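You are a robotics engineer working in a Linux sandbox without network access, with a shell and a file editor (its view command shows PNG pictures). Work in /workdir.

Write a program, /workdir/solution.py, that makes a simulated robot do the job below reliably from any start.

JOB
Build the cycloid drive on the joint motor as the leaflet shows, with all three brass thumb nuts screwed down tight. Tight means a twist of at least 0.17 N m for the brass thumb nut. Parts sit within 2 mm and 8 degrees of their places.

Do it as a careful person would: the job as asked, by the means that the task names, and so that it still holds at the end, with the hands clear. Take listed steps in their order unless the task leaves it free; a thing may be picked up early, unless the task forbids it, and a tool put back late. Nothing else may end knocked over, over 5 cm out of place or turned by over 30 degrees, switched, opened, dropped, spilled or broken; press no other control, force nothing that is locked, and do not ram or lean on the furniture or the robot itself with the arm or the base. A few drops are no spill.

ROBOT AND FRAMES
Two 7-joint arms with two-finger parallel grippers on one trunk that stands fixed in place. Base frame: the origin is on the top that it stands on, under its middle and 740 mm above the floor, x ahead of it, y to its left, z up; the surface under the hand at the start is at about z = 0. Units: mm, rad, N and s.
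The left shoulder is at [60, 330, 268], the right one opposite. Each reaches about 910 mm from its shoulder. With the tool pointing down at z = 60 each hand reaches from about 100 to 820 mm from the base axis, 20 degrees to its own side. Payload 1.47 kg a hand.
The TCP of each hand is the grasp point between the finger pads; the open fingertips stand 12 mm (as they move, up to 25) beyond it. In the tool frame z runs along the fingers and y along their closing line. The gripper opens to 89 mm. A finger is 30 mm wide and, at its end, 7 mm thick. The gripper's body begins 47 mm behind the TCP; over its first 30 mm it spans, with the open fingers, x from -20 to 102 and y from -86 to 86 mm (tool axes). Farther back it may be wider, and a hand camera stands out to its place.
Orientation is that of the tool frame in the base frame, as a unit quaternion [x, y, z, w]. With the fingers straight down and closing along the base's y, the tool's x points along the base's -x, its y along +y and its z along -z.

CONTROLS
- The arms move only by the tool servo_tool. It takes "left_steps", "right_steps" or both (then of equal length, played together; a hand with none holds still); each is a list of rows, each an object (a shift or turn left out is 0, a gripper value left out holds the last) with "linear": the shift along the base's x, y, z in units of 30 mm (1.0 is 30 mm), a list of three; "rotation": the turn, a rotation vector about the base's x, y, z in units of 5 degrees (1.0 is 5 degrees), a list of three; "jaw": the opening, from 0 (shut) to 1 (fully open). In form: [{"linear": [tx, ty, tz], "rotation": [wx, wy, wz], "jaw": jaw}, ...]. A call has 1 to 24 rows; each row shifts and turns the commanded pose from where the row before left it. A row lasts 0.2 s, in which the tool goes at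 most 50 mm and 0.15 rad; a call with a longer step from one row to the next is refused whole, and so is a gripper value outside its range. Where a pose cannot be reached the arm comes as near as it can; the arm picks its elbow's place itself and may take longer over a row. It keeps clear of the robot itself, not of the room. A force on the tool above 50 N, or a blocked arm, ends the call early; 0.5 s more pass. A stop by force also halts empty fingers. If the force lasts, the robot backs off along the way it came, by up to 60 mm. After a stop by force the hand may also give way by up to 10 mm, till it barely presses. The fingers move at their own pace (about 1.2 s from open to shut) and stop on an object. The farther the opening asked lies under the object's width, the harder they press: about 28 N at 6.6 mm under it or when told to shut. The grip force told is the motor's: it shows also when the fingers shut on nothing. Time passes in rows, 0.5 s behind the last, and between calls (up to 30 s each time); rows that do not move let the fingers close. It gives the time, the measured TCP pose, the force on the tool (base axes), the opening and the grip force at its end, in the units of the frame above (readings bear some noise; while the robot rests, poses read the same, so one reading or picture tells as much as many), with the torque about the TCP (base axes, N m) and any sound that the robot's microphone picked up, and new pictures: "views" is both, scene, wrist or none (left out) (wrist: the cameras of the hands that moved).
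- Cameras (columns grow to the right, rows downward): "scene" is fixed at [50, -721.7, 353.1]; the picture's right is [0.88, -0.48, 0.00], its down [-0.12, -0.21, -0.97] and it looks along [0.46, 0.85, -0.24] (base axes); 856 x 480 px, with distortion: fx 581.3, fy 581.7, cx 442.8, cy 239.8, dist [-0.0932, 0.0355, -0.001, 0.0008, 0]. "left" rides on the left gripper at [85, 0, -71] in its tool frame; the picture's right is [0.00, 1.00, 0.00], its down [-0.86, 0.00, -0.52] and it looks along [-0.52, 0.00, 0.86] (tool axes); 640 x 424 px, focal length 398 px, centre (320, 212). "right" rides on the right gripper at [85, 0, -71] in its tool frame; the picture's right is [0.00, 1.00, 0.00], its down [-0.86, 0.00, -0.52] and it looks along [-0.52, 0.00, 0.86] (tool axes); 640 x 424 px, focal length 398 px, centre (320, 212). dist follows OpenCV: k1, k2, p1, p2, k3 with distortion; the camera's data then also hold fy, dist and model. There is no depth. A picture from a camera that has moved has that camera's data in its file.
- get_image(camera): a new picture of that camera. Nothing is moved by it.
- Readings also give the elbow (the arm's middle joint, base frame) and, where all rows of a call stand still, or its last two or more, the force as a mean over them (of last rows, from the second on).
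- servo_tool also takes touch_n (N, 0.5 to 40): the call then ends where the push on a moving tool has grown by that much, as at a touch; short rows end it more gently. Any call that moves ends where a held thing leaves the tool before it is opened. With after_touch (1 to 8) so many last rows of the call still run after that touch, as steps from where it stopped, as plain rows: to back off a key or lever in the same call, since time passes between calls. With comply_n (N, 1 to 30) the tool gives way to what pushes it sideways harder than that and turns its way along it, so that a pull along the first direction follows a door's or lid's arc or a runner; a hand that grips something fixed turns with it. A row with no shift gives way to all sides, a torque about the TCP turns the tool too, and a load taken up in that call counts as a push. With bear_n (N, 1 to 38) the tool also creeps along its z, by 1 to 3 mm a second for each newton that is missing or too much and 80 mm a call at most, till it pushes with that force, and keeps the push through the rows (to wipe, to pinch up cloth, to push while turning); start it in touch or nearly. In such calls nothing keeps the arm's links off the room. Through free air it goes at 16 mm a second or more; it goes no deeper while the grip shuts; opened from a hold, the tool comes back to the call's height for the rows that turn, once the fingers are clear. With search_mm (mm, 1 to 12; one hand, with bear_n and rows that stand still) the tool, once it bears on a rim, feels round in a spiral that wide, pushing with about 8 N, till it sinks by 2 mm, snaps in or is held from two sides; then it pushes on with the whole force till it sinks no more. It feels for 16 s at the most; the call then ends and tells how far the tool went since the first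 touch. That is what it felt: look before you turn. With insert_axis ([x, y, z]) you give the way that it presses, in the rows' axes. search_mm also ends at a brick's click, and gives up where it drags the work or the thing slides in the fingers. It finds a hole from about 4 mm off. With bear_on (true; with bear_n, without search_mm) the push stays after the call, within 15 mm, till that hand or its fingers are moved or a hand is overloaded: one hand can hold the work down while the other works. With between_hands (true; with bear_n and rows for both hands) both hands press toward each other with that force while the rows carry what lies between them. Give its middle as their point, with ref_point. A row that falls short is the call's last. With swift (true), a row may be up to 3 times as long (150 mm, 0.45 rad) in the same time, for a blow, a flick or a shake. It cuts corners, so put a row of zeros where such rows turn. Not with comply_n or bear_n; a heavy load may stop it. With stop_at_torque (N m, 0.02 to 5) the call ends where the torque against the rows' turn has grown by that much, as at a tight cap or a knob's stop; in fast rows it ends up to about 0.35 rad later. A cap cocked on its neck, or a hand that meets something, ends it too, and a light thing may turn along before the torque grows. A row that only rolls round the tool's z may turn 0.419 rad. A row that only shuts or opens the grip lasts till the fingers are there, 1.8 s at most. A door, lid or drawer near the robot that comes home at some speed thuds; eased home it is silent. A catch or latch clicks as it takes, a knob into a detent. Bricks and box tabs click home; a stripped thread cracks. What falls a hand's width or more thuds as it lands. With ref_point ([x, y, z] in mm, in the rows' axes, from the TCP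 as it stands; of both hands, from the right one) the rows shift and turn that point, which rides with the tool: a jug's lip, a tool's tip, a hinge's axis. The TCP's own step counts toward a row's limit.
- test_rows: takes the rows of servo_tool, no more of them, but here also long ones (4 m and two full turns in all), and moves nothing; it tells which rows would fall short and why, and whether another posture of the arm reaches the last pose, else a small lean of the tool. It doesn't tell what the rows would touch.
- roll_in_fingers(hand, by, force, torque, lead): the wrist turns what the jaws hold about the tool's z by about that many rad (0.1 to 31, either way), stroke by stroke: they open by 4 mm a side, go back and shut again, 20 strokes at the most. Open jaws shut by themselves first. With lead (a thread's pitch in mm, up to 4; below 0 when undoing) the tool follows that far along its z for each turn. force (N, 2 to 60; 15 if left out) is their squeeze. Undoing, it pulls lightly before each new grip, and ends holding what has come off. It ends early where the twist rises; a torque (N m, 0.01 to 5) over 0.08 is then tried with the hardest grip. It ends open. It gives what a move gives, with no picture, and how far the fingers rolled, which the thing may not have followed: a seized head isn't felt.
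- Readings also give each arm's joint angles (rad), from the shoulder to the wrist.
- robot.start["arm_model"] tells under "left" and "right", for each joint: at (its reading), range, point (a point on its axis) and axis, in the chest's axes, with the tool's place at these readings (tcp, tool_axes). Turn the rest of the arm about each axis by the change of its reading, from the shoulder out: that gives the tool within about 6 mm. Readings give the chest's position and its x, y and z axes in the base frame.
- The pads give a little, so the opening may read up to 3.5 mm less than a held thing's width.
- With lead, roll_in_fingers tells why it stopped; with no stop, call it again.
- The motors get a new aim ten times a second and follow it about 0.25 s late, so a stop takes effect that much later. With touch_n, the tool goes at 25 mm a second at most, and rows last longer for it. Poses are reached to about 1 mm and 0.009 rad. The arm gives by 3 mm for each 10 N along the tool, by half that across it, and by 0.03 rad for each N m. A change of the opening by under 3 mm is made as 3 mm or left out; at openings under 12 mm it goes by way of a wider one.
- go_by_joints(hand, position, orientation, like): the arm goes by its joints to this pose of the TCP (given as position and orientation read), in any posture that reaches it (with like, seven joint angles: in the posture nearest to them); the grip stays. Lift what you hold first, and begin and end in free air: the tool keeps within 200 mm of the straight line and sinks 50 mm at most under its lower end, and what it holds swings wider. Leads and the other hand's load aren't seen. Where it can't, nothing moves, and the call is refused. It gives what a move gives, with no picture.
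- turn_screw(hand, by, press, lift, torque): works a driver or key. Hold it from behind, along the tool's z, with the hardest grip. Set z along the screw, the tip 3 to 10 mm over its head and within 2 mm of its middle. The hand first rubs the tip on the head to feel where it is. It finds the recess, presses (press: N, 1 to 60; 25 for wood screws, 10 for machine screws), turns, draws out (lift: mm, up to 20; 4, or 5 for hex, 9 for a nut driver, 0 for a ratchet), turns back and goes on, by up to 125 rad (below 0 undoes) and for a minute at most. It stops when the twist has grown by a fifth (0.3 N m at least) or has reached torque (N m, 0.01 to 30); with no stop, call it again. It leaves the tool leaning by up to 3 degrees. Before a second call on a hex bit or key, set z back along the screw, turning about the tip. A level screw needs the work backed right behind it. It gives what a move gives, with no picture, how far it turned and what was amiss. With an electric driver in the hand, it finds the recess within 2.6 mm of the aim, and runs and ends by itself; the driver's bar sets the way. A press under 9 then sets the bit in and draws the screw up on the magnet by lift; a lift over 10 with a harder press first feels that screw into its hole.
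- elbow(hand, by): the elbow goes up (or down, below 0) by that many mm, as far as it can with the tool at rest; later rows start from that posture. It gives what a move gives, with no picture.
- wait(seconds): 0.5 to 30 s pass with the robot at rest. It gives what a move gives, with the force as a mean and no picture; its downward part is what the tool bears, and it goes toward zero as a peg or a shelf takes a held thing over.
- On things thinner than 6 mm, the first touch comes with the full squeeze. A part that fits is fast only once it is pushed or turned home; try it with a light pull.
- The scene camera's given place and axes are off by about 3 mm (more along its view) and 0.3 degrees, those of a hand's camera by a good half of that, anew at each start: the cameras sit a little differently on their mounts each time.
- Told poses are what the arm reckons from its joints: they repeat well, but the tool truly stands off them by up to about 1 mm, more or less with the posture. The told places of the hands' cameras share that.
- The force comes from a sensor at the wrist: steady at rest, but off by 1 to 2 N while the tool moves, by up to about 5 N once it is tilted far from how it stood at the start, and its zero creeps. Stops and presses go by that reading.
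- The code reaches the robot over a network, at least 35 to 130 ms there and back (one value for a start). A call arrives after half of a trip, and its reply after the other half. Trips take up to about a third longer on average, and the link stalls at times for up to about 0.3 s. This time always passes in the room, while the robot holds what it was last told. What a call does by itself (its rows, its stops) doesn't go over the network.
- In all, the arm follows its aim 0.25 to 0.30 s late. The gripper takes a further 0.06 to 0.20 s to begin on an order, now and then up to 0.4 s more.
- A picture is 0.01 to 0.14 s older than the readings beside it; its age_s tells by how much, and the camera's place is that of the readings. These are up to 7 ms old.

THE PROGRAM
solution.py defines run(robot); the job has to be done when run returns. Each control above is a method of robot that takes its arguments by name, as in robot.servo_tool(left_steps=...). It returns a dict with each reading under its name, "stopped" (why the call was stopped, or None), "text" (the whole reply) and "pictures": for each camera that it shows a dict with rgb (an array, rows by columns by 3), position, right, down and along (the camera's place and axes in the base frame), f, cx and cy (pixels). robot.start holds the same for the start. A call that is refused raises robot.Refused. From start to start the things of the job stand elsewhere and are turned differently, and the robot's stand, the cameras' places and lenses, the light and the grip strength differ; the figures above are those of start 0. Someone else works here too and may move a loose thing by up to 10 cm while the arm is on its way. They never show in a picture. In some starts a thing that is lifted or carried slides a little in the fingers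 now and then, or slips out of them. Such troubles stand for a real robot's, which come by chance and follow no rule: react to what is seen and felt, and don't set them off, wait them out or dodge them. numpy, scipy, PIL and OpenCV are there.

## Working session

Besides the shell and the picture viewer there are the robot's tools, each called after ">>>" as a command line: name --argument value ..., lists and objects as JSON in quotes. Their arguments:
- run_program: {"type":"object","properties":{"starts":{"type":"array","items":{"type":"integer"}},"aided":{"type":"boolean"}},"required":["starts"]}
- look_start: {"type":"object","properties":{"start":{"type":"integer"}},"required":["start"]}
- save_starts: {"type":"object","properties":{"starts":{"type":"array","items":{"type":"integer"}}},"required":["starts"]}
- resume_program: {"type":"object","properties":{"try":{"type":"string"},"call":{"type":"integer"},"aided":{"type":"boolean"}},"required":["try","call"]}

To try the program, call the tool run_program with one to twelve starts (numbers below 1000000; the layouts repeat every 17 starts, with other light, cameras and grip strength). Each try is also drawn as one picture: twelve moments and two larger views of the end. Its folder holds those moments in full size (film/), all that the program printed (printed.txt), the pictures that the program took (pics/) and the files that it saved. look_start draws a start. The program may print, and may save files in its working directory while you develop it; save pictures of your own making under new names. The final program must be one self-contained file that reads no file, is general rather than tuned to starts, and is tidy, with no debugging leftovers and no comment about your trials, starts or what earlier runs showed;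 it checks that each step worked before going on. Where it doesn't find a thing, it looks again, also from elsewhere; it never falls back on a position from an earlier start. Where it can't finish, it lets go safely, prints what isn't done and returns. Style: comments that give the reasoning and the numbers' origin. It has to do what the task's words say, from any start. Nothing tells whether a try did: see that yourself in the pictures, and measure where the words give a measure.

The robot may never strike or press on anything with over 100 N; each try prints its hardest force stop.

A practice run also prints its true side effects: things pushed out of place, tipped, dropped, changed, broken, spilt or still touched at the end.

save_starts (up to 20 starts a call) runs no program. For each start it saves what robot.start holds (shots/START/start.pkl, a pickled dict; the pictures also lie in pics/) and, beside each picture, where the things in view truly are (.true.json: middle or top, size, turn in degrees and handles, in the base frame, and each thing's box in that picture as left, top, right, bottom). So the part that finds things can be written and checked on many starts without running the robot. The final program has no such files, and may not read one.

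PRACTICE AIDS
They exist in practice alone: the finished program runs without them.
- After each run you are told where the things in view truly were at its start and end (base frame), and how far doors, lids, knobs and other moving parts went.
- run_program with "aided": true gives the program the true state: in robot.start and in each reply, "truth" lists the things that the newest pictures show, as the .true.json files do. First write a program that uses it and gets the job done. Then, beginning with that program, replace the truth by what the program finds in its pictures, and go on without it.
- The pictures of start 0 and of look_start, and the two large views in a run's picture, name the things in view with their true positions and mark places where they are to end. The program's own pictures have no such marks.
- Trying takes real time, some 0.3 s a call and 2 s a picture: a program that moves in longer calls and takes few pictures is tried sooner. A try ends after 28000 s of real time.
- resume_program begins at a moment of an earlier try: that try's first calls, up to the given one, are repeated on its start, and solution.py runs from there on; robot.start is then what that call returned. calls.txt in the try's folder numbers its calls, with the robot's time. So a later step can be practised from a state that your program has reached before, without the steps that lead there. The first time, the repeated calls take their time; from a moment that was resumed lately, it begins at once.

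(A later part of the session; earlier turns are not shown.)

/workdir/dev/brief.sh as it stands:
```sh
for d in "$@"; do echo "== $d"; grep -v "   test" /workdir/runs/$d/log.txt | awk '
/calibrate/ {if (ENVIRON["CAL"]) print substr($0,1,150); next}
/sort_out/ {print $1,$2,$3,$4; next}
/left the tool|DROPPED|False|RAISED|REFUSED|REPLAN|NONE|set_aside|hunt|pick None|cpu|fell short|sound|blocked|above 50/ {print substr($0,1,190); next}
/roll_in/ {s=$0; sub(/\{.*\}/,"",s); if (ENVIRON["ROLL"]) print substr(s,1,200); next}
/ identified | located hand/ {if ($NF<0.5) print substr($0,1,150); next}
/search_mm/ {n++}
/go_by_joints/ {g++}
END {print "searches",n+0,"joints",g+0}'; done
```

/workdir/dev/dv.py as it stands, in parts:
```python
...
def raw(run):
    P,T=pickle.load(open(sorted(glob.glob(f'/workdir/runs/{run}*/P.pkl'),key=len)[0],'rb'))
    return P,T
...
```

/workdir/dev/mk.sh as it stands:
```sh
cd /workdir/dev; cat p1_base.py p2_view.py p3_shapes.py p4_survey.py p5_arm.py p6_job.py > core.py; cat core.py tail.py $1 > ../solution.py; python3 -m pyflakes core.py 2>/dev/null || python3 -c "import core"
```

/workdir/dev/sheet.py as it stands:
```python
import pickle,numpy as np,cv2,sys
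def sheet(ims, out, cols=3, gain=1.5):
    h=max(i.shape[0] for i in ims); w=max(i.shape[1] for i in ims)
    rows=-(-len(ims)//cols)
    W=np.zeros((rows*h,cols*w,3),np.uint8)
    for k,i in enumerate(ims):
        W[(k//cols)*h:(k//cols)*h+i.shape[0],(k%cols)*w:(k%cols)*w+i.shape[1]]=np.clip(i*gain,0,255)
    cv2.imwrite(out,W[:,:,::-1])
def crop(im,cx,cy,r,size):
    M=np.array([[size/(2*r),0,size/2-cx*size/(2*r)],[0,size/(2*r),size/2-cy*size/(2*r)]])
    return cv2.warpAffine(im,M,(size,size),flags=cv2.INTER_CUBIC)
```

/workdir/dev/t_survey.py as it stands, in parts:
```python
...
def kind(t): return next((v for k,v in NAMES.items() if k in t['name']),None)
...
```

```bash
cd /workdir/dev; sed -n 270,520p p6_job.py; cat tail.py; cat exp_drops.py
```

```text
                        arm.jaws(grasp.opening)  # how near the arm goes to the robot's body depends on it
                    if self.travel(arm, backed(grasp.pose, 160), then=[backed(grasp.pose, 80), backed(grasp.pose, -3)]):
                        return grasp
        return None

    def examine(self, grasp, part):
        """Looks at the part from afar and from close by. Gives it as it is found, and the grasp's pose shifted onto it."""
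        arm, views, found = grasp.arm, part.views[-2:], part
        for reach in (9, 4):
            views.append(arm.look())
            found, _ = found.identified(views, reach)
            if found.fitted(views[-1:], np.zeros(5))[1] < .3:  # the newest picture counts: someone may have moved it
                self.mistaken = self.mistaken[-2:] + [part]
                arm.go([backed(grasp.pose, 160)])
                raise Missed
            pose, found.views = grasp.pose + np.r_[found.middle - part.middle, 0, 0], views
            if self.clearance(hand_points(grasp.opening), [backed(pose, 45)], self.solids(part)) < 1:
                return found, None
            arm.go([backed(pose, 45)])
        same = abs(found.tilt - part.tilt) < .3 and abs(found.axes[:, 2] @ part.axes[:, 2]) > .985
        clear = self.clearance(hand_points(grasp.opening), [pose], self.solids(part)) > 1
        return found, pose if same and clear and arm.reaches([], [pose]) else None

    def pick(self, name):
        """Tries to pick up a part of this name, the one nearest the motor first. Gives the arm that holds it, or None."""
        parts = sorted((part for part in self.loose if part.name == name), key=lambda part: np.hypot(*(part.place[:2] - self.motor[:2])))
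        for part in parts:
            grasp = self.approach(part)
            if grasp:
                break
        else:
            self.mistaken = self.mistaken[-2:] + parts[:1]
            raise Missed
        arm = grasp.arm
        found, pose = self.examine(grasp, part)
        self.loose[self.loose.index(part)] = found
        if pose is not None:
            found.views = []
            near = backed(pose, 45)
            arm.home_in(near)
            if not arm.shift(np.r_[(pose - near)[:2], pose[2] - arm.place[2]], step=5, touch_n=6):
                arm.jaws(0)
                if abs(arm.opening - grasp.width + 1) < 3:
                    return self.lift(arm, found)
                arm.jaws(grasp.opening)
        self.failed.append((grasp.pose[:3], attitude(*grasp.pose[3:])))
        arm.go([backed(arm.pose(), 100)])
        return None

    def lift(self, arm, part):
        held = part.held_at(arm.place, arm.axes)
        arm.held, arm.span = held.moved([0, -held.middle[1], 0], np.eye(3)), arm.opening  # the pads have centred it
        self.loose.remove(part)
        # Further out from among the motor's pins or from beside the robot; the hub's pins show from 40 mm up.
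        far = part.astray or abs(arm.pose()[4]) > .1 or part.name == 'hub'
        if 'force' in (arm.shift(arm.axes[:, 2] * (45 if far else LIFT), step=5, touch_n=10) or ''):
            arm.jaws(arm.span + 6)
            raise Trouble(f'the {part.name} is stuck')
        return arm

    def set_aside(self, arm):
        """Puts the held part down, upright if it can, at a free place where an upright hand can take it."""
        held, start, solids = arm.held, arm.pose(), self.solids()
        opening, size = arm.span + 12, np.linalg.norm(held.points() - held.middle, axis=1).max()
        spots = [np.r_[arm.shoulder + radius * unit(angle), 5] for radius in range(260, 540, 30) for angle in np.arange(-1.3, 1.3, .1)]
        spots = [spot for spot in spots if spot[0] > 180 and gap(spot[None], solids - [0, 0, -size, 10, -10]) > 30]
        for _, lean, rest in lowerings(held, arm.span)[:3]:
            places = []
            for spot, turn in product(spots, np.arange(-2, 2.1, .5)):
                yaw = arm.outward(spot) + turn
                part = held.moved(np.zeros(3), attitude(yaw, lean))
                down = np.r_[spot[:2] - part.middle[:2], max(-part.bottom(), tip_depth(arm.span, lean) + 1.5), yaw, lean]
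                if 250 < arm.wrist_range(down) < 600:
                    places.append((np.hypot(*(down - start)[:2]) + 60 * abs(yaw - start[3]) + 40 * abs(turn), down, spot, part))
            clear = (place[1:] for place in sorted(places, key=lambda place: place[0])
                     if self.clearance(hand_points(opening), [place[1], backed(place[1], 80)], solids) > 6)
            for down, spot, part in islice(clear, 0, 60, 3):
                if self.travel(arm, raised(down, LIFT), then=[raised(down, -4), backed(down, 80)]):
                    arm.shift([0, 0, -LIFT - 2], step=2, touch_n=3)
                    arm.jaws(opening)
                    arm.go([backed(down, 80)], step=20)
                    self.loose.append(Part.resting(held.name, spot * [1, 1, 0], part.pose[3] if rest else part.heading, rest))
                    return
        raise Trouble(f'there is no free place to put the {held.name} down')


# ---------------------------------------------------------------- the job

class Job(Picker):
    @staticmethod
    def measure(arm, reach, depth, spread, swing=0.):
        """Finds how the part sits in the fingers. Of the two, a shift along x or z, one has to be taken as known."""
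        turns = np.linspace(-swing, swing, 2 * int(swing / .05) + 1)
        part, share = arm.held.located([arm.look().in_hand()], reach, spread, depth, turns)
        if share > .3:
            arm.held = part

    @staticmethod
    def hand_for(held, seat, yaw):
        """The upright hand's pose that brings the held part to its seat."""
        return np.r_[seat.place - attitude(yaw) @ held.place, yaw, 0]

    def carry(self, arm, seat):
        """Brings the held part over its seat, with the fingers turned to where they have room. Tells whether it did."""
        held, kind, solids, start, outward = arm.held, seat.kind, self.solids(), arm.pose(), arm.outward(seat.place)
        yaws = outward + wrap(seat.heading - held.heading - outward + np.arange(0, TURN - .01, kind.period or TURN / 48))
        hand = hand_points(kind.width + 5)
        hand = hand[hand[:, 2] > 1 - tip_reach(kind.width)]  # the tips themselves come close to what the part rests on

        def cost(yaw):
            room = self.clearance(hand, [self.hand_for(held, seat, yaw)], solids)
            return abs(yaw - outward) + .3 * abs(yaw - start[3]) - 3 * min(room, 3.5)

        for yaw in sorted(yaws[abs(yaws - outward) < 2.4], key=cost)[:12]:
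            down = self.hand_for(held, seat, yaw)
            over = max(self.headroom(self.bulk(arm), down, solids) - down[2], kind.entry + MARGIN - kind.seat)
            if self.travel(arm, raised(down, over), then=[down]):
                return True
        return False

    def insert(self, arm, seat):
        """Lowers the part onto its seat by touch. Tells whether it got there."""
        kind, hover = seat.kind, arm.pose()
        for _ in range(2):
            self.measure(arm, 1, 6, (.4, .4, 3, 0, .004))  # on the way it may have slid down in the fingers
            yaw = hover[3] + (wrap(seat.heading - arm.held.heading - hover[3], kind.period) if kind.period else 0)
            down = self.hand_for(arm.held, seat, yaw)
            entry = raised(down, kind.entry + 5 - kind.seat)
            if not arm.go([raised(down, max(hover[2], entry[2]) - down[2]), entry], step=5, touch_n=6):
                arm.home_in(entry)
                arm.shift([0, 0, down[2] - 3 - arm.place[2]], step=3, touch_n=4)
            if arm.place[2] > down[2] + 2.5:
                arm.read(self.robot.servo_tool(**{arm.side + '_steps': [{}] * 4}, bear_n=12, search_mm=3), anew=True)
            off = arm.place - down[:3]
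            if -6 < off[2] <= 2.5 and np.hypot(*off[:2]) < 4:  # deeper or farther off, it sank beside its pin
                return True
            arm.shift([0, 0, hover[2] - arm.place[2]], step=10)
        return False

    def screw_down(self, arm):
        """The thread is M6 x 1, and the nut runs down some 6 turns. Tells whether it took well over the 0.17 N m asked."""
        arm.held = None
        for _ in range(8):
            stopped = arm.read(self.robot.roll_in_fingers(hand=arm.side, by=25, force=15, torque=.25, lead=1), anew=True) or ''
            slipped = re.search(r'about ([\d.]+) N m', stopped)  # a weak grip slips a little short of the torque
            if 'rose to the torque' in stopped or slipped and float(slipped[1]) >= .19:
                return True
        return False

    def sits(self, arm, seat):
        """The part as it is seen on its seat, or None. In doubt, the hand looks again from another side."""
        for turn in (0, -.7 * np.sign(arm.yaw - arm.outward(seat.place))):
            arm.go([np.r_[arm.aim[0][:2], 170 if seat.name == 'hub' else 150, arm.pose()[3] + turn, 0]], step=20)
            part, share = seat.located([arm.look()], 1, (.5, .5, 2, 0, .05))
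            if share > .35 and abs(part.place[2] - seat.place[2]) < 3:
                return Part(seat.name, seat.place, part.axes)
        return None

    def put_on(self, arm, at, yaw):
        """Brings the held part to its place on the motor and leaves it there. Gives it as it is seen to sit, or None."""
        name, kind = arm.held.name, arm.held.kind
        self.measure(arm, 3, 0, (1, .5, .3, 0, .05), kind.period / 2)
        seat = Part(name, placed(np.r_[at, kind.seat], arm.motor), attitude(arm.motor[3] + yaw))
        if not (self.carry(arm, seat) and self.insert(arm, seat)):
            return None
        tight = True
        if name == 'nut':
            tight = self.screw_down(arm)
            seat = Part(name, np.r_[seat.place[:2], 77], seat.axes)  # on the cover's arm
        else:
            arm.jaws(kind.width + 5)
        part = self.sits(arm, seat)
        if not (part and tight):
            raise Missed
        return part

    def build(self, name, at, yaw=0.):
        """Puts one part on the motor; at and yaw are its place in the motor's frame."""
        for _ in range(14):
            try:
                arm = self.pick(name)
                if not arm:
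                    continue
                # Only a part that was taken squarely from the table sits in the fingers as it has to on the motor.
                square = arm.held.pose[4] < .1 and abs(arm.pose()[4]) < .1 and abs(arm.held.middle[0]) < 3 and not arm.held.astray
                part = square and self.put_on(arm, at, yaw)
                if part:
                    self.built.append(part)
                    self.wanted[name] -= 1
                    return part
                self.set_aside(arm)
            except Missed:
                self.survey()
        raise Trouble(f'the {name} could not be put in its place')

    def assemble(self):
        for arm in self.arms[::-1]:  # the right one first: it starts in the middle, in the left one's way
            self.park(arm)
        self.survey()
        for pin in PINS:
            self.build('roller', pin)
        # Along the cam the disc has a hollow against the rollers; it turns back by a seventh of the cam's turn.
        cam = bearing(self.cam)
        self.build('small bearing', ECCENTRIC * unit(cam))
        disc = self.build('disc', ECCENTRIC * unit(cam), (np.pi - cam) / 7)
        self.build('hub', (0, 0), disc.heading - self.motor[3])  # its pins go into the holes, one in each lobe
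        self.build('large bearing', (0, 0))
        self.build('cover', (0, 0))
        for post in POSTS:
            self.build('nut', post)

    def clear_hands(self):
        """Puts down what a hand still holds, where it is if there is no better place, and parks it."""
        arm = self.busy
        if arm:
            with suppress(Trouble, Missed):
                if arm.held:
                    self.set_aside(arm)
            with suppress(Missed):
                if arm.held:
                    arm.shift([0, 0, -arm.place[2]], step=5, touch_n=3)
                    arm.jaws(arm.span + 6)
            self.park(arm)


def run(robot):
    job = Job(robot)
    try:
        job.assemble()
        print('The drive is built and its three nuts are tight.')
    except (Trouble, robot.Refused) as trouble:
        print(f'Not finished: {trouble}. Still to be put on:', {name: count for name, count in job.wanted.items() if count})
    with suppress(robot.Refused):
        job.clear_hands()


# ======== development logging
import pickle, time, sys
np.set_printoptions(suppress=True, precision=2, linewidth=200)
LOG=open('log.txt','w'); PICS={}; TRUTH={}; STATE={'t':0,'n':0}
def log(*a): print(f"[{STATE['n']} {STATE['t']:.0f}]",*a,file=LOG,flush=True)
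def _wrap(owner,name,show):
    f=owner[name] if isinstance(owner,dict) else getattr(owner,name)
    def g(*a,**k):
        try: r=f(*a,**k)
        except (Missed,Trouble) as e:
            if not getattr(e,'told',0): log(name,'RAISED',repr(e)); e.told=1
            raise
        m=show(r,*a,**k)
        if m is not None: log(name,m)
        return r
    if isinstance(owner,dict): owner[name]=g
    else: setattr(owner,name,g)
class Spy:
    def __init__(s,r): s.r=r; s.start=r.start; s.Refused=r.Refused
    def __getattr__(s,n):
        def f(**k):
            try: o=getattr(s.r,n)(**k)
            except s.Refused as e: log('REFUSED',n,e); raise
            STATE['t']=o.get('t',STATE['t']); STATE['n']+=1
            for t in o.get('truth',[]) or []: TRUTH[t['name'],tuple(t['centre']),t['yaw'],t.get('tilt')]=dict(t,n=STATE['n'])
            side=k.get('hand') or ('left' if 'left_steps' in k else 'right')
            if 'left_elbow' in o and o['left_elbow'][1]>STATE.get('elbow',(-999,))[0]: STATE['elbow']=(o['left_elbow'][1],STATE['n'],o['left_position'])
            if n=='get_image': STATE['pic']=o['pictures'][k['camera']]; STATE['truth']=o.get('truth')
            elif n=='test_rows':
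                if 'every' not in o['text']: log('  test',side,o['text'][:110])
            elif o.get('stopped') or n not in('servo_tool','wait') or 'sound' in o['text']:
                log('  ',n,side,{a:b for a,b in k.items() if 'steps' not in a and a not in('hand','position','orientation','like')},o[side+'_position'],o[side+'_force'],o[side+'_gripper_width'],(o['stopped'] or '')[:90],[l for l in o['text'].split('\n') if any(w in l for w in ('sound','rolled','went'))])
            return o
        return f
def _look(v,arm):
    p=dict(STATE['pic']); p.update(tcp=arm.place,axes=arm.axes,w=arm.opening,side=arm.side,mount=arm.mount,truth=STATE['truth']); PICS[STATE['n']]=p; v.n=STATE['n']
_wrap(Arm,'look',_look)
def _d(p): return f'{p.name}{"*"*p.astray} {p.middle} tilt {p.tilt:.2f} yaw {p.pose[3] if p.tilt>.5 else p.heading:.2f}'
def _located(r,part,views,*a,**k):
    v=views[-1]; hand=bool(np.linalg.norm(v.eye[:2]-[85,0])<8)
    PICS[v.n].setdefault('fits',[]).append((part.name,part.pose,r[0].pose,r[1],hand))
    if sys._getframe(2).f_code.co_name=='identified': return None
    return f'{"hand " if hand else ""}{_d(r[0])} d {r[0].middle-part.middle} share {r[1]:.2f}'
_wrap(Part,'located',_located)
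_wrap(Part,'identified',lambda r,p,*a:f'{_d(r[0])} share {r[1]:.2f}')
_wrap(Arm,'home_in',lambda r,a,g:f'{a.place-g[:3]}' if abs((a.place-g[:3])[:2]).max()>.6 else None)
_wrap(Arm,'play',lambda r,a,*b,**k:f'{r} {a.place}' if r and 'short' in r else None)
_wrap(Workplace,'calibrate',lambda r,j,a:f'{a.side} motor {a.motor[:2]} {a.motor[3]:.4f} mount {a.mount} cam {np.degrees(bearing(j.cam)):.1f} leaflet {j.leaflet}')
_wrap(Workplace,'sort_out',lambda r,j,v:f'{len(j.loose)}/{sum(j.wanted.values())} '+' '.join(f'{p.name[:2]}({p.pose[0]:.0f},{p.pose[1]:.0f})' for p in j.loose))
_wrap(globals(),'likeliest',lambda r,n,*a:f'{n} {np.array(r)}' if r[0]<.7 and (r[0]>.12 or r[3]<4) else None)
_wrap(Workplace,'hunt',lambda r,j,n,v:_d(j.loose[-1]) if j.loose else 'nothing')
_wrap(Workplace,'travel',lambda r,j,a,g,*b,**k:None if r else f'no {a.side} {g}')
_wrap(Picker,'approach',lambda r,j,p:_d(p)+(f' {r.arm.side} {r.pose} cost {r.cost:.1f} elbow {r.arm.elbow} swing {r.arm.swing():.0f}' if r else ' NONE'))
_wrap(Picker,'examine',lambda r,*a:'REPLAN' if r[1] is None else None)
_wrap(Picker,'pick',lambda r,j,n:f'{_d(r.held)} w {r.opening} at {r.place}' if r else 'None')
_wrap(Picker,'set_aside',lambda r,j,a:f'{_d(j.loose[-1])} hand {a.pose()}')
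_wrap(Job,'carry',lambda r,j,a,s:None if r else 'False')
_wrap(Job,'insert',lambda r,j,a,s:f'{s.name} {r} yaw {a.yaw:.2f} off {a.place+a.axes@a.held.place-s.place} w {a.opening}')
_wrap(Job,'put_on',lambda r,*a:None)
_run=run
def run(robot):
    t0=time.process_time()
    try: _run(Spy(robot))
    finally:
        for p in PICS.values(): p['rgb']=cv2.imencode('.png',p['rgb'])[1]
        pickle.dump((PICS,list(TRUTH.values())),open('P.pkl','wb')); log('cpu',round(time.process_time()-t0),'elbow y',STATE.get('elbow'))
RNG=np.random.default_rng(int(time.time()*1000)%2**32); _play=Arm.play; ARMED={'on':False}
def play(self,frames,opening=None,**o):
    if not(ARMED['on'] and self.held): return _play(self,frames,opening,**o)
    ARMED['on']=False; name=self.held.name; self.held=None
    d=np.cumsum(np.linalg.norm(np.diff([self.place]+[f[0] for f in frames],axis=0),axis=1)); k=int(np.searchsorted(d,RNG.uniform(30,min(240,d[-1]))))
    if k>1: _play(self,frames[:k-1])
    _play(self,frames[max(k-1,0):k+1],opening=self.span+8); log('DROPPED',name,self.place); self.aim=self.place,self.axes
    raise Missed
Arm.play=play
def _run(robot):
    j=Job(robot)
    for a in j.arms[::-1]: j.park(a)
    j.survey()
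    for name in ('small bearing','large bearing','hub','disc','nut','cover'):
        try:
            for _ in range(4):
                arm=j.pick(name)
                if arm: break
            if not arm: continue
            ARMED['on']=True
            j.carry(arm,Part(name,placed(np.r_[POSTS[RNG.integers(3)]*(name=='nut'),KINDS[name].seat],arm.motor),attitude(0)))
            log('no drop'); ARMED['on']=False; j.set_aside(arm)
        except Missed:
            if name in('large bearing','disc','cover'):
                j.survey(); log('SURVEYED')
            else: j.park(j.busy)
        except Trouble: break
    j.clear_hands()
```

```bash
cd /workdir/dev; ls ../runs | tail -20; sh brief.sh 030_start12 030_start13 030_start15 030_start16; cat t_survey.py; cat dv.py
```

```text
021_start0
022_start0
023_start10
023_start14
023_start8
023_start9
024_start7
025_start5
025_start6
025_start7
025_start9
026_start5
027_start1
027_start11
028_start7
029_start7
030_start12
030_start13
030_start15
030_start16
== 030_start12
[67 90] sort_out 16/16
[86 133] DROPPED small bearing [217.1 -20.4 103.3]
[86 133] travel RAISED Missed()
[108 165] DROPPED large bearing [223.2  -2.3  98.8]
[108 165] travel RAISED Missed()
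[137 202] sort_out 15/16
[164 240] sort_out 16/16
[213 292] DROPPED hub [252.5 -89.8 155. ]
[213 292] travel RAISED Missed()
[231 317] DROPPED disc [403.7  12.2 118.9]
[231 317] travel RAISED Missed()
[260 351] sort_out 15/16
[287 392] sort_out 16/16
[306 433]    servo_tool left {} [373.3, 116.6, 45.1] [-0.8, 0.4, -0.6] 0.0 stopped in row 5 (left hand): the held thing left the tool; the commanded pose is now the  []
[306 433] REFUSED servo_tool row 1 steps farther than a row can; nothing moved
[306 433] cpu 92 elbow y (276.1, 33, [274.1, -14.0, 360.0])
searches 0 joints 8
== 030_start13
[67 90] sort_out 16/16
[83 120] DROPPED small bearing [238.8 -15.4  79. ]
[83 120] travel RAISED Missed()
[105 152] DROPPED large bearing [271.7  23.4 103.5]
[105 152] travel RAISED Missed()
[134 188] sort_out 16/16
[150 218] DROPPED hub [ 468.4 -218.4  102.6]
[150 218] travel RAISED Missed()
[169 244] DROPPED disc [418.9 -59.4 132. ]
[169 244] travel RAISED Missed()
[198 282] sort_out 16/16
[215 312] DROPPED nut [208.   22.7  50.4]
[215 312] travel RAISED Missed()
[235 344] DROPPED cover [335.5 -68.  128.8]
[235 344] travel RAISED Missed()
[263 379] sort_out 15/16
[289 418] sort_out 15/16
[305 450] hunt cover* [ 338.  -108.    66.5] tilt 0.00 yaw 0.00
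[308 470] cpu 81 elbow y (414.9, 1, [349.6, 302.8, 376.5])
searches 0 joints 6
== 030_start15
[67 88] sort_out 16/16
[86 131] pick None
[90 134] identified small bearing [482.28 -10.12   7.  ] tilt 0.00 yaw 0.00 share 0.00
[91 136] examine RAISED Missed()
[110 163] DROPPED large bearing [364.3   1.7  95.6]
[110 163] travel RAISED Missed()
[139 200] sort_out 16/16
[155 232] DROPPED hub [335.8  42.7 153.3]
[155 232] travel RAISED Missed()
[174 259] DROPPED disc [239.5 -17.5  94.1]
[174 259] travel RAISED Missed()
[204 295] sort_out 16/16
[221 327] DROPPED nut [307.5 150.8 124.8]
[221 327] travel RAISED Missed()
[240 354] DROPPED cover [425.8 -59.6  89.4]
[240 354] travel RAISED Missed()
[269 387] sort_out 16/16
[269 387] cpu 59 elbow y (508.0, 1, [337.5, 316.6, 358.2])
searches 0 joints 8
== 030_start16
[67 90] sort_out 16/16
[83 120] DROPPED small bearing [ 259.7 -101.8   96.2]
[83 120] travel RAISED Missed()
[125 154] DROPPED large bearing [ 252.8 -171.5   84.6]
[125 154] travel RAISED Missed()
[153 188] sort_out 16/16
[172 224] DROPPED hub [385.3 -63.7 152.7]
[172 224] travel RAISED Missed()
[192 249] DROPPED disc [ 346.6 -200.    78.2]
[192 249] travel RAISED Missed()
[222 283] sort_out 15/16
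[249 321] sort_out 16/16
[267 361] DROPPED nut [ 287.3 -119.4  124.6]
[267 361] travel RAISED Missed()
[287 389] DROPPED cover [ 435.4 -204.5   72.8]
[287 389] travel RAISED Missed()
[316 424] sort_out 15/16
[343 464] sort_out 15/16
[359 502] hunt small bearing* [334. -72.  53.] tilt 0.00 yaw 0.00
[362 528] cpu 122 elbow y (364.1, 1, [425.0, 183.1, 281.4])
searches 0 joints 8
from dv import *
import re
NAMES={'roller':'roller','nut':'nut','cover':'cover','disc':'disc','hub':'hub','large':'large bearing','small':'small bearing'}
def kind(t): return next((v for k,v in NAMES.items() if k in t['name']),None)
def centre(t): return np.array(t['centre'][:2])-(15.5*unit(np.radians(t['yaw']+90)) if 'cover' in t['name'] else 0)
def surveys(run):
    P,T=raw(run); L=open(f'/workdir/runs/{run}/log.txt').read()
    cal=[[np.array(g.split(),float) for g in m] for m in re.findall(r'motor \[(.*?)\] (\S+) mount \[(.*?)\] cam \S+ leaflet \[(.*?)\]',L)]
    mounts={'left':cal[0][2],'right':cal[1][2]}; motor=np.r_[cal[1][0],0,cal[1][1]]; prev=[]
    for m in re.finditer(r'\[(\d+) \d+\] sort_out (\d+)/(\d+)',L):
        n=int(m[1]); ns=[k for k in sorted(P) if k<=n and P[k]['tcp'][2]>320][-8:]
        ns=prev+ns; prev=ns if int(m[2])<int(m[3]) and not prev else []
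        V=[mkview(P[k],mounts[P[k]['side']]) for k in ns]; tr={}
        for k in ns:
            for t in P[k]['truth'] or []: tr[t['name'],tuple(np.round(t['centre']))]=t
        yield n,V,[t for t in tr.values() if kind(t)],motor,cal[0][3],int(m[3]),P
class J(Workplace):
    def __init__(s): s.loose,s.built,s.mistaken=[],[],[]
if __name__=='__main__':
  Q=[]; _l=likeliest
  def likeliest(*a): r=_l(*a); Q.append((a[0],r)); return r
  import dv; dv.likeliest=likeliest
  for run in sys.argv[1:]:
    for k,(n,V,T,motor,leaf,total,P) in enumerate(surveys(run)):
        if k>4: break
        j=J(); j.motor,j.leaflet=motor,leaf; T=[t for t in T if t['centre'][2]<40]
        j.wanted={name:sum(kind(t)==name for t in T) for name in KINDS}; j.wanted['roller']+=1; j.wanted['nut']+=1; t0=time.time(); Q.clear()
        j.sort_out(V); out=[]
        for name,r in Q:
            d=min([np.hypot(*(centre(t)-r[1:3])) for t in T if kind(t)==name],default=999)
            out.append(f'{name[:2]}{r[0]:.2f}'+(f'/{d:.0f}' if d<8 else f'!({r[1]:.0f},{r[2]:.0f})'))
        lost=[(t['name'],centre(t)) for t in T if not any(p.name==kind(t) and np.hypot(*(centre(t)-p.middle[:2]))<8 for p in j.loose)]
        print(run,n,len(V),f'{time.time()-t0:.0f}s',' '.join(out),'LOST' if lost else '',*lost)
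import pickle,glob,sys,time
from sheet import *
exec(open('/workdir/dev/core.py').read())
np.set_printoptions(suppress=True, precision=2, linewidth=190)
def raw(run):
    P,T=pickle.load(open(sorted(glob.glob(f'/workdir/runs/{run}*/P.pkl'),key=len)[0],'rb'))
    return P,T
def mkview(p,mount=None):
    q=dict(p); q['rgb']=cv2.imdecode(p['rgb'],1) if p['rgb'].ndim<3 else p['rgb']
    v=View(q,p['tcp'],p['axes'],p['w'],p['mount'] if mount is None else mount); v.rgb=q['rgb']; return v
def overlay(v,shape,pose,size=400,r=None,gain=150,label=''):
    pts,px,n,looks=sighted(v,shape,pose); sh,st=nearest_edges(v,px,n,looks,2)
    if not len(px): px=v.project(pose[None,:3]); r=r or 80
    c=(px.min(0)+px.max(0))/2; r=r or np.ptp(px,axis=0).max()*.62+6
    im=np.ascontiguousarray(np.clip(crop(v.image*(.75+.25*v.free[...,None]).astype('f4'),c[0],c[1],r,size)*gain,0,255).astype(np.uint8))
    for p,s,w in zip(px,sh,st):
        q=(p-c)*size/(2*r)+size/2; cv2.circle(im,tuple(int(x) for x in np.round(q)),1,(0,255,0) if w>2*FAINT and abs(s)<1.2 else (255,0,255),-1)
    cv2.putText(im,label,(3,14),0,.45,(255,255,0))
    return im
def show_fits(run,ns=None,cols=5,size=320,out='/workdir/pics/s.png'):
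    P,T=raw(run); ims=[]
    for n,p in P.items():
        if ns is None or n in ns:
            for name,p0,p1,sh,hand in p.get('fits',[]):
                v=mkview(p)
                if hand: v.in_hand()
                ims.append(overlay(v,KINDS[name].shape,p1,size,label=f'{n} {name} {sh:.2f}'))
    sheet(ims,out,cols,1)
def fits_of(run,ns,size=300):
    P,T=raw(run); ims=[]
    for n in ns:
        p=P[n]
        for name,p0,p1,sh,hand in p.get('fits',[]):
            v=mkview(p)
            if hand:
                v.in_hand()
                t=min(p['truth'] or [],key=lambda t:np.linalg.norm(t['centre']-p['tcp']+[0,0,20]),default=None)
                if t: print(run,n,name,'fit',p1,'true centre',(t['centre']-p['tcp'])@p['axes'],t['tilt'],t['name'])
            ims.append(overlay(v,KINDS[name].shape,p1,size,label=f'{run[-2:]} {n} {name} {sh:.2f}'))
    return ims
```

```bash
cd /workdir/dev; for r in 030_start12 030_start13 030_start15 030_start16; do echo == $r; grep -E "sort_out|likeliest|hunt" ../runs/$r/log.txt | cut -c1-330; done; python3 - <<'E'
from t_survey import *
for r in ('030_start12','030_start13','030_start15','030_start16'):
    P,T=raw(r); print(r)
    for t in T:
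        if kind(t) and kind(t) not in('roller',) and t['n']>67 and (t.get('tilt') or 0)>3: print('  ',t['n'],t['name'],t['centre'],t['yaw'],t.get('tilt'))
E
```

```text
== 030_start12
[67 90] sort_out 16/16 co(352,-225) di(444,32) nu(352,248) nu(372,152) nu(252,242) ro(312,118) ro(268,90) ro(352,424) ro(418,260) ro(162,182) ro(446,-98) ro(210,362) ro(496,372) hu(160,-224) la(170,24) sm(86,-28)
[137 202] likeliest small bearing [  0.43 458.   -80.     0.  ]
[137 202] sort_out 15/16 co(351,-224) di(444,32) nu(252,242) nu(350,248) nu(374,152) ro(312,120) ro(268,90) ro(162,182) ro(418,260) ro(444,-98) ro(352,426) ro(210,362) ro(496,370) hu(160,-224) la(164,10)
[164 240] likeliest small bearing [  0.46 386.   170.     0.  ]
[164 240] sort_out 16/16 co(352,-224) di(444,32) nu(350,248) nu(252,242) nu(374,152) ro(312,120) ro(268,90) ro(210,362) ro(162,182) ro(418,260) ro(352,426) ro(444,-98) ro(496,370) hu(162,-224) la(164,12) sm(386,170)
[260 351] likeliest hub [  0.4 284.   84.    0. ]
[260 351] likeliest small bearing [  0.61 384.   -10.     0.  ]
[260 351] sort_out 15/16 co(352,-224) di(422,18) nu(352,248) nu(372,152) nu(252,242) ro(268,90) ro(312,120) ro(418,260) ro(352,424) ro(162,182) ro(444,-98) ro(210,362) ro(496,372) la(164,12) sm(384,-10)
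[287 392] likeliest hub [  0.52 186.    24.     0.  ]
[287 392] likeliest large bearing [  0.65 384.   -14.     0.  ]
[287 392] likeliest small bearing [  0.49 386.   172.     0.  ]
[287 392] sort_out 16/16 co(351,-224) di(422,18) nu(350,248) nu(252,242) nu(374,152) ro(312,120) ro(268,90) ro(162,182) ro(418,260) ro(352,426) ro(210,362) ro(444,-98) ro(496,372) hu(186,24) la(384,-14) sm(386,172)
== 030_start13
[67 90] sort_out 16/16 co(285,-225) di(490,-62) nu(158,58) nu(300,226) nu(448,302) ro(346,206) ro(406,-196) ro(398,28) ro(306,168) ro(126,136) ro(442,122) ro(230,238) ro(228,-144) hu(496,-290) la(252,50) sm(152,4)
[134 188] sort_out 16/16 co(285,-225) di(488,-62) nu(448,304) nu(300,228) nu(158,58) ro(306,168) ro(126,136) ro(346,206) ro(406,-194) ro(230,238) ro(442,122) ro(398,26) ro(228,-144) hu(496,-290) la(268,32) sm(228,-12)
[198 282] likeliest hub [   0.49  536.   -264.      0.  ]
[198 282] sort_out 16/16 co(285,-225) di(456,-62) nu(300,226) nu(158,58) nu(446,300) ro(346,204) ro(406,-196) ro(398,26) ro(128,136) ro(442,122) ro(306,168) ro(230,238) ro(226,-144) hu(536,-264) la(268,32) sm(228,-12)
[263 379] likeliest cover [   0.13  294.   -176.      0.  ]
[263 379] likeliest hub [  0.49 286.    30.     0.  ]
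[263 379] likeliest large bearing [  0.56 234.   -12.     0.  ]
[263 379] likeliest small bearing [   0.54  556.   -276.      0.  ]
[263 379] sort_out 15/16 di(456,-62) nu(194,34) nu(300,226) nu(446,302) ro(346,204) ro(406,-196) ro(306,168) ro(398,26) ro(126,136) ro(442,122) ro(230,238) ro(228,-144) hu(286,30) la(234,-12) sm(556,-276)
[289 418] likeliest cover [   0.15  296.   -174.      0.  ]
[289 418] likeliest hub [  0.56 282.    30.     0.  ]
[289 418] likeliest small bearing [   0.6  558.  -276.     0. ]
[289 418] sort_out 15/16 di(456,-60) nu(194,34) nu(448,304) nu(300,228) ro(126,136) ro(406,-196) ro(346,206) ro(306,168) ro(400,26) ro(230,238) ro(442,122) ro(228,-144) hu(282,30) la(234,-12) sm(558,-276)
[305 450] likeliest cover [   0.64  322.   -128.      3.  ]
[305 450] likeliest cover [  0.65 352.   -98.    94.  ]
[305 450] hunt cover* [ 338.  -108.    66.5] tilt 0.00 yaw 0.00
== 030_start15
[67 88] sort_out 16/16 co(461,-227) di(212,-54) nu(384,424) nu(296,276) nu(268,424) ro(394,248) ro(440,48) ro(346,260) ro(440,110) ro(438,406) ro(168,230) ro(278,480) ro(564,344) hu(284,-158) la(378,-106) sm(478,-8)
[139 200] sort_out 16/16 co(460,-228) di(212,-52) nu(266,424) nu(296,276) nu(384,424) ro(440,110) ro(346,260) ro(278,482) ro(394,248) ro(562,344) ro(166,230) ro(440,46) ro(436,404) hu(284,-158) la(382,-30) sm(476,82)
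[204 295] likeliest roller [  0.7 440.  406.    0. ]
[204 295] likeliest hub [   0.51  454.   -106.      0.  ]
[204 295] sort_out 16/16 co(461,-228) di(232,-32) nu(296,276) nu(386,424) nu(268,424) ro(440,110) ro(346,258) ro(394,246) ro(564,342) ro(440,46) ro(168,228) ro(280,482) ro(440,406) hu(454,-106) la(398,-34) sm(476,82)
[269 387] likeliest cover [  0.62 418.   -66.     0.  ]
[269 387] likeliest hub [  0.46 298.   466.     0.  ]
[269 387] likeliest small bearing [   0.53  450.   -114.      0.  ]
[269 387] sort_out 16/16 co(420,-71) di(230,-32) nu(268,424) nu(384,424) nu(308,176) ro(440,48) ro(346,260) ro(394,248) ro(442,110) ro(168,230) ro(438,408) ro(278,480) ro(564,344) hu(298,466) la(480,82) sm(450,-114)
== 030_start16
[67 90] likeliest cover [   0.7  462.  -280.     0. ]
[67 90] sort_out 16/16 co(461,-283) di(332,-266) nu(342,212) nu(422,242) nu(148,-40) ro(294,108) ro(374,52) ro(366,128) ro(202,16) ro(410,46) ro(520,44) ro(246,266) ro(400,124) hu(510,-76) la(180,-240) sm(206,-136)
[153 188] likeliest large bearing [   0.56  252.   -176.      0.  ]
[153 188] sort_out 16/16 co(461,-283) di(332,-266) nu(342,212) nu(150,-38) nu(422,242) ro(294,108) ro(246,264) ro(374,52) ro(202,16) ro(402,124) ro(410,46) ro(366,128) ro(520,42) hu(508,-76) la(252,-176) sm(242,-112)
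[222 283] likeliest hub [  0.4 270.  264.    0. ]
[222 283] likeliest large bearing [   0.51  258.   -178.      0.  ]
[222 283] likeliest small bearing [   0.66  240.   -112.      0.  ]
[222 283] sort_out 15/16 co(461,-283) di(344,-220) nu(150,-38) nu(340,212) nu(420,242) ro(366,128) ro(374,54) ro(400,124) ro(410,46) ro(294,108) ro(202,16) ro(520,44) ro(246,266) la(258,-178) sm(240,-112)
[249 321] likeliest hub [  0.47 566.    18.     0.  ]
[249 321] likeliest large bearing [   0.58  256.   -178.      0.  ]
[249 321] sort_out 16/16 co(461,-283) di(344,-220) nu(342,210) nu(150,-38) nu(422,242) ro(366,128) ro(374,52) ro(294,108) ro(246,264) ro(202,16) ro(410,46) ro(400,124) ro(520,44) hu(566,18) la(256,-178) sm(242,-112)
[316 424] likeliest nut [   0.7  248.  -114.     0. ]
[316 424] likeliest hub [  0.43 564.    22.     0.  ]
[316 424] likeliest large bearing [   0.56  254.   -178.      0.  ]
[316 424] likeliest small bearing [  0.52 534.    18.     0.  ]
[316 424] sort_out 15/16 co(440,-219) di(344,-220) nu(342,212) nu(422,242) nu(248,-114) ro(246,264) ro(374,52) ro(294,108) ro(366,128) ro(402,124) ro(202,16) ro(410,44) ro(520,44) la(254,-178) sm(534,18)
[343 464] likeliest hub [  0.49 566.    18.     0.  ]
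[343 464] likeliest large bearing [   0.58  256.   -178.      0.  ]
[343 464] likeliest small bearing [  0.43 548.    52.     0.  ]
[343 464] sort_out 15/16 co(440,-219) di(344,-220) nu(340,212) nu(420,242) nu(248,-114) ro(374,52) ro(400,124) ro(410,46) ro(366,128) ro(294,108) ro(246,264) ro(520,44) ro(202,16) hu(566,18) la(256,-178)
[359 502] likeliest small bearing [  0.61 402.    -6.     3.  ]
[359 502] likeliest small bearing [  0.54 338.   -72.    62.  ]
[359 502] likeliest small bearing [   0.45  316.   -108.     70.  ]
[359 502] likeliest small bearing [  0.42 340.   -86.    78.  ]
[359 502] likeliest small bearing [  0.48 342.   -92.    86.  ]
[359 502] likeliest small bearing [  0.46 346.   -92.    94.  ]
[359 502] hunt small bearing* [334. -72.  53.] tilt 0.00 yaw 0.00
030_start12
   85 small bearing [189.0, -22.0, 62.0] 82.0 13
   212 output hub [232.0, -126.0, 108.0] -179.0 9
   213 output hub [351.0, -96.0, 25.0] -105.0 107
   214 output hub [356.0, -92.0, 25.0] -115.0 107
   306 output hub [360.0, -87.0, 25.0] -117.0 107
030_start13
   308 output hub [540.0, -265.0, 22.0] -157.0 118
   308 three-armed cover [333.0, -123.0, 62.0] 161.0 17
030_start15
   155 output hub [403.0, -111.0, 22.0] -153.0 117
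   156 output hub [427.0, -112.0, 22.0] 159.0 118
   239 output hub [449.0, -106.0, 22.0] 147.0 118
   240 output hub [443.0, -101.0, 21.0] 145.0 118
   240 three-armed cover [419.0, -85.0, 51.0] 154.0 31
   241 output hub [443.0, -100.0, 21.0] 145.0 118
   241 three-armed cover [419.0, -81.0, 50.0] 154.0 31
   269 output hub [442.0, -99.0, 22.0] 145.0 118
   269 three-armed cover [427.0, -75.0, 46.0] 156.0 38
030_start16
   124 large bearing [237.0, -190.0, 57.0] 172.0 7
   125 large bearing [252.0, -176.0, 19.0] 163.0 88
   362 large bearing [253.0, -177.0, 19.0] 163.0 90
   172 output hub [560.0, 18.0, 33.0] -67.0 72
   173 output hub [557.0, 19.0, 30.0] -65.0 77
   362 output hub [557.0, 17.0, 28.0] -63.0 75
   362 brass thumb nut [253.0, -116.0, 16.0] -159.0 126
```

```bash
cd /workdir/dev; sh mk.sh; tail -5 ../solution.py
```

```text
    t0=time.process_time()
    try: _run(Spy(robot))
    finally:
        for p in PICS.values(): p['rgb']=cv2.imencode('.png',p['rgb'])[1]
        pickle.dump((PICS,list(TRUTH.values())),open('P.pkl','wb')); log('cpu',round(time.process_time()-t0),'elbow y',STATE.get('elbow'))
```

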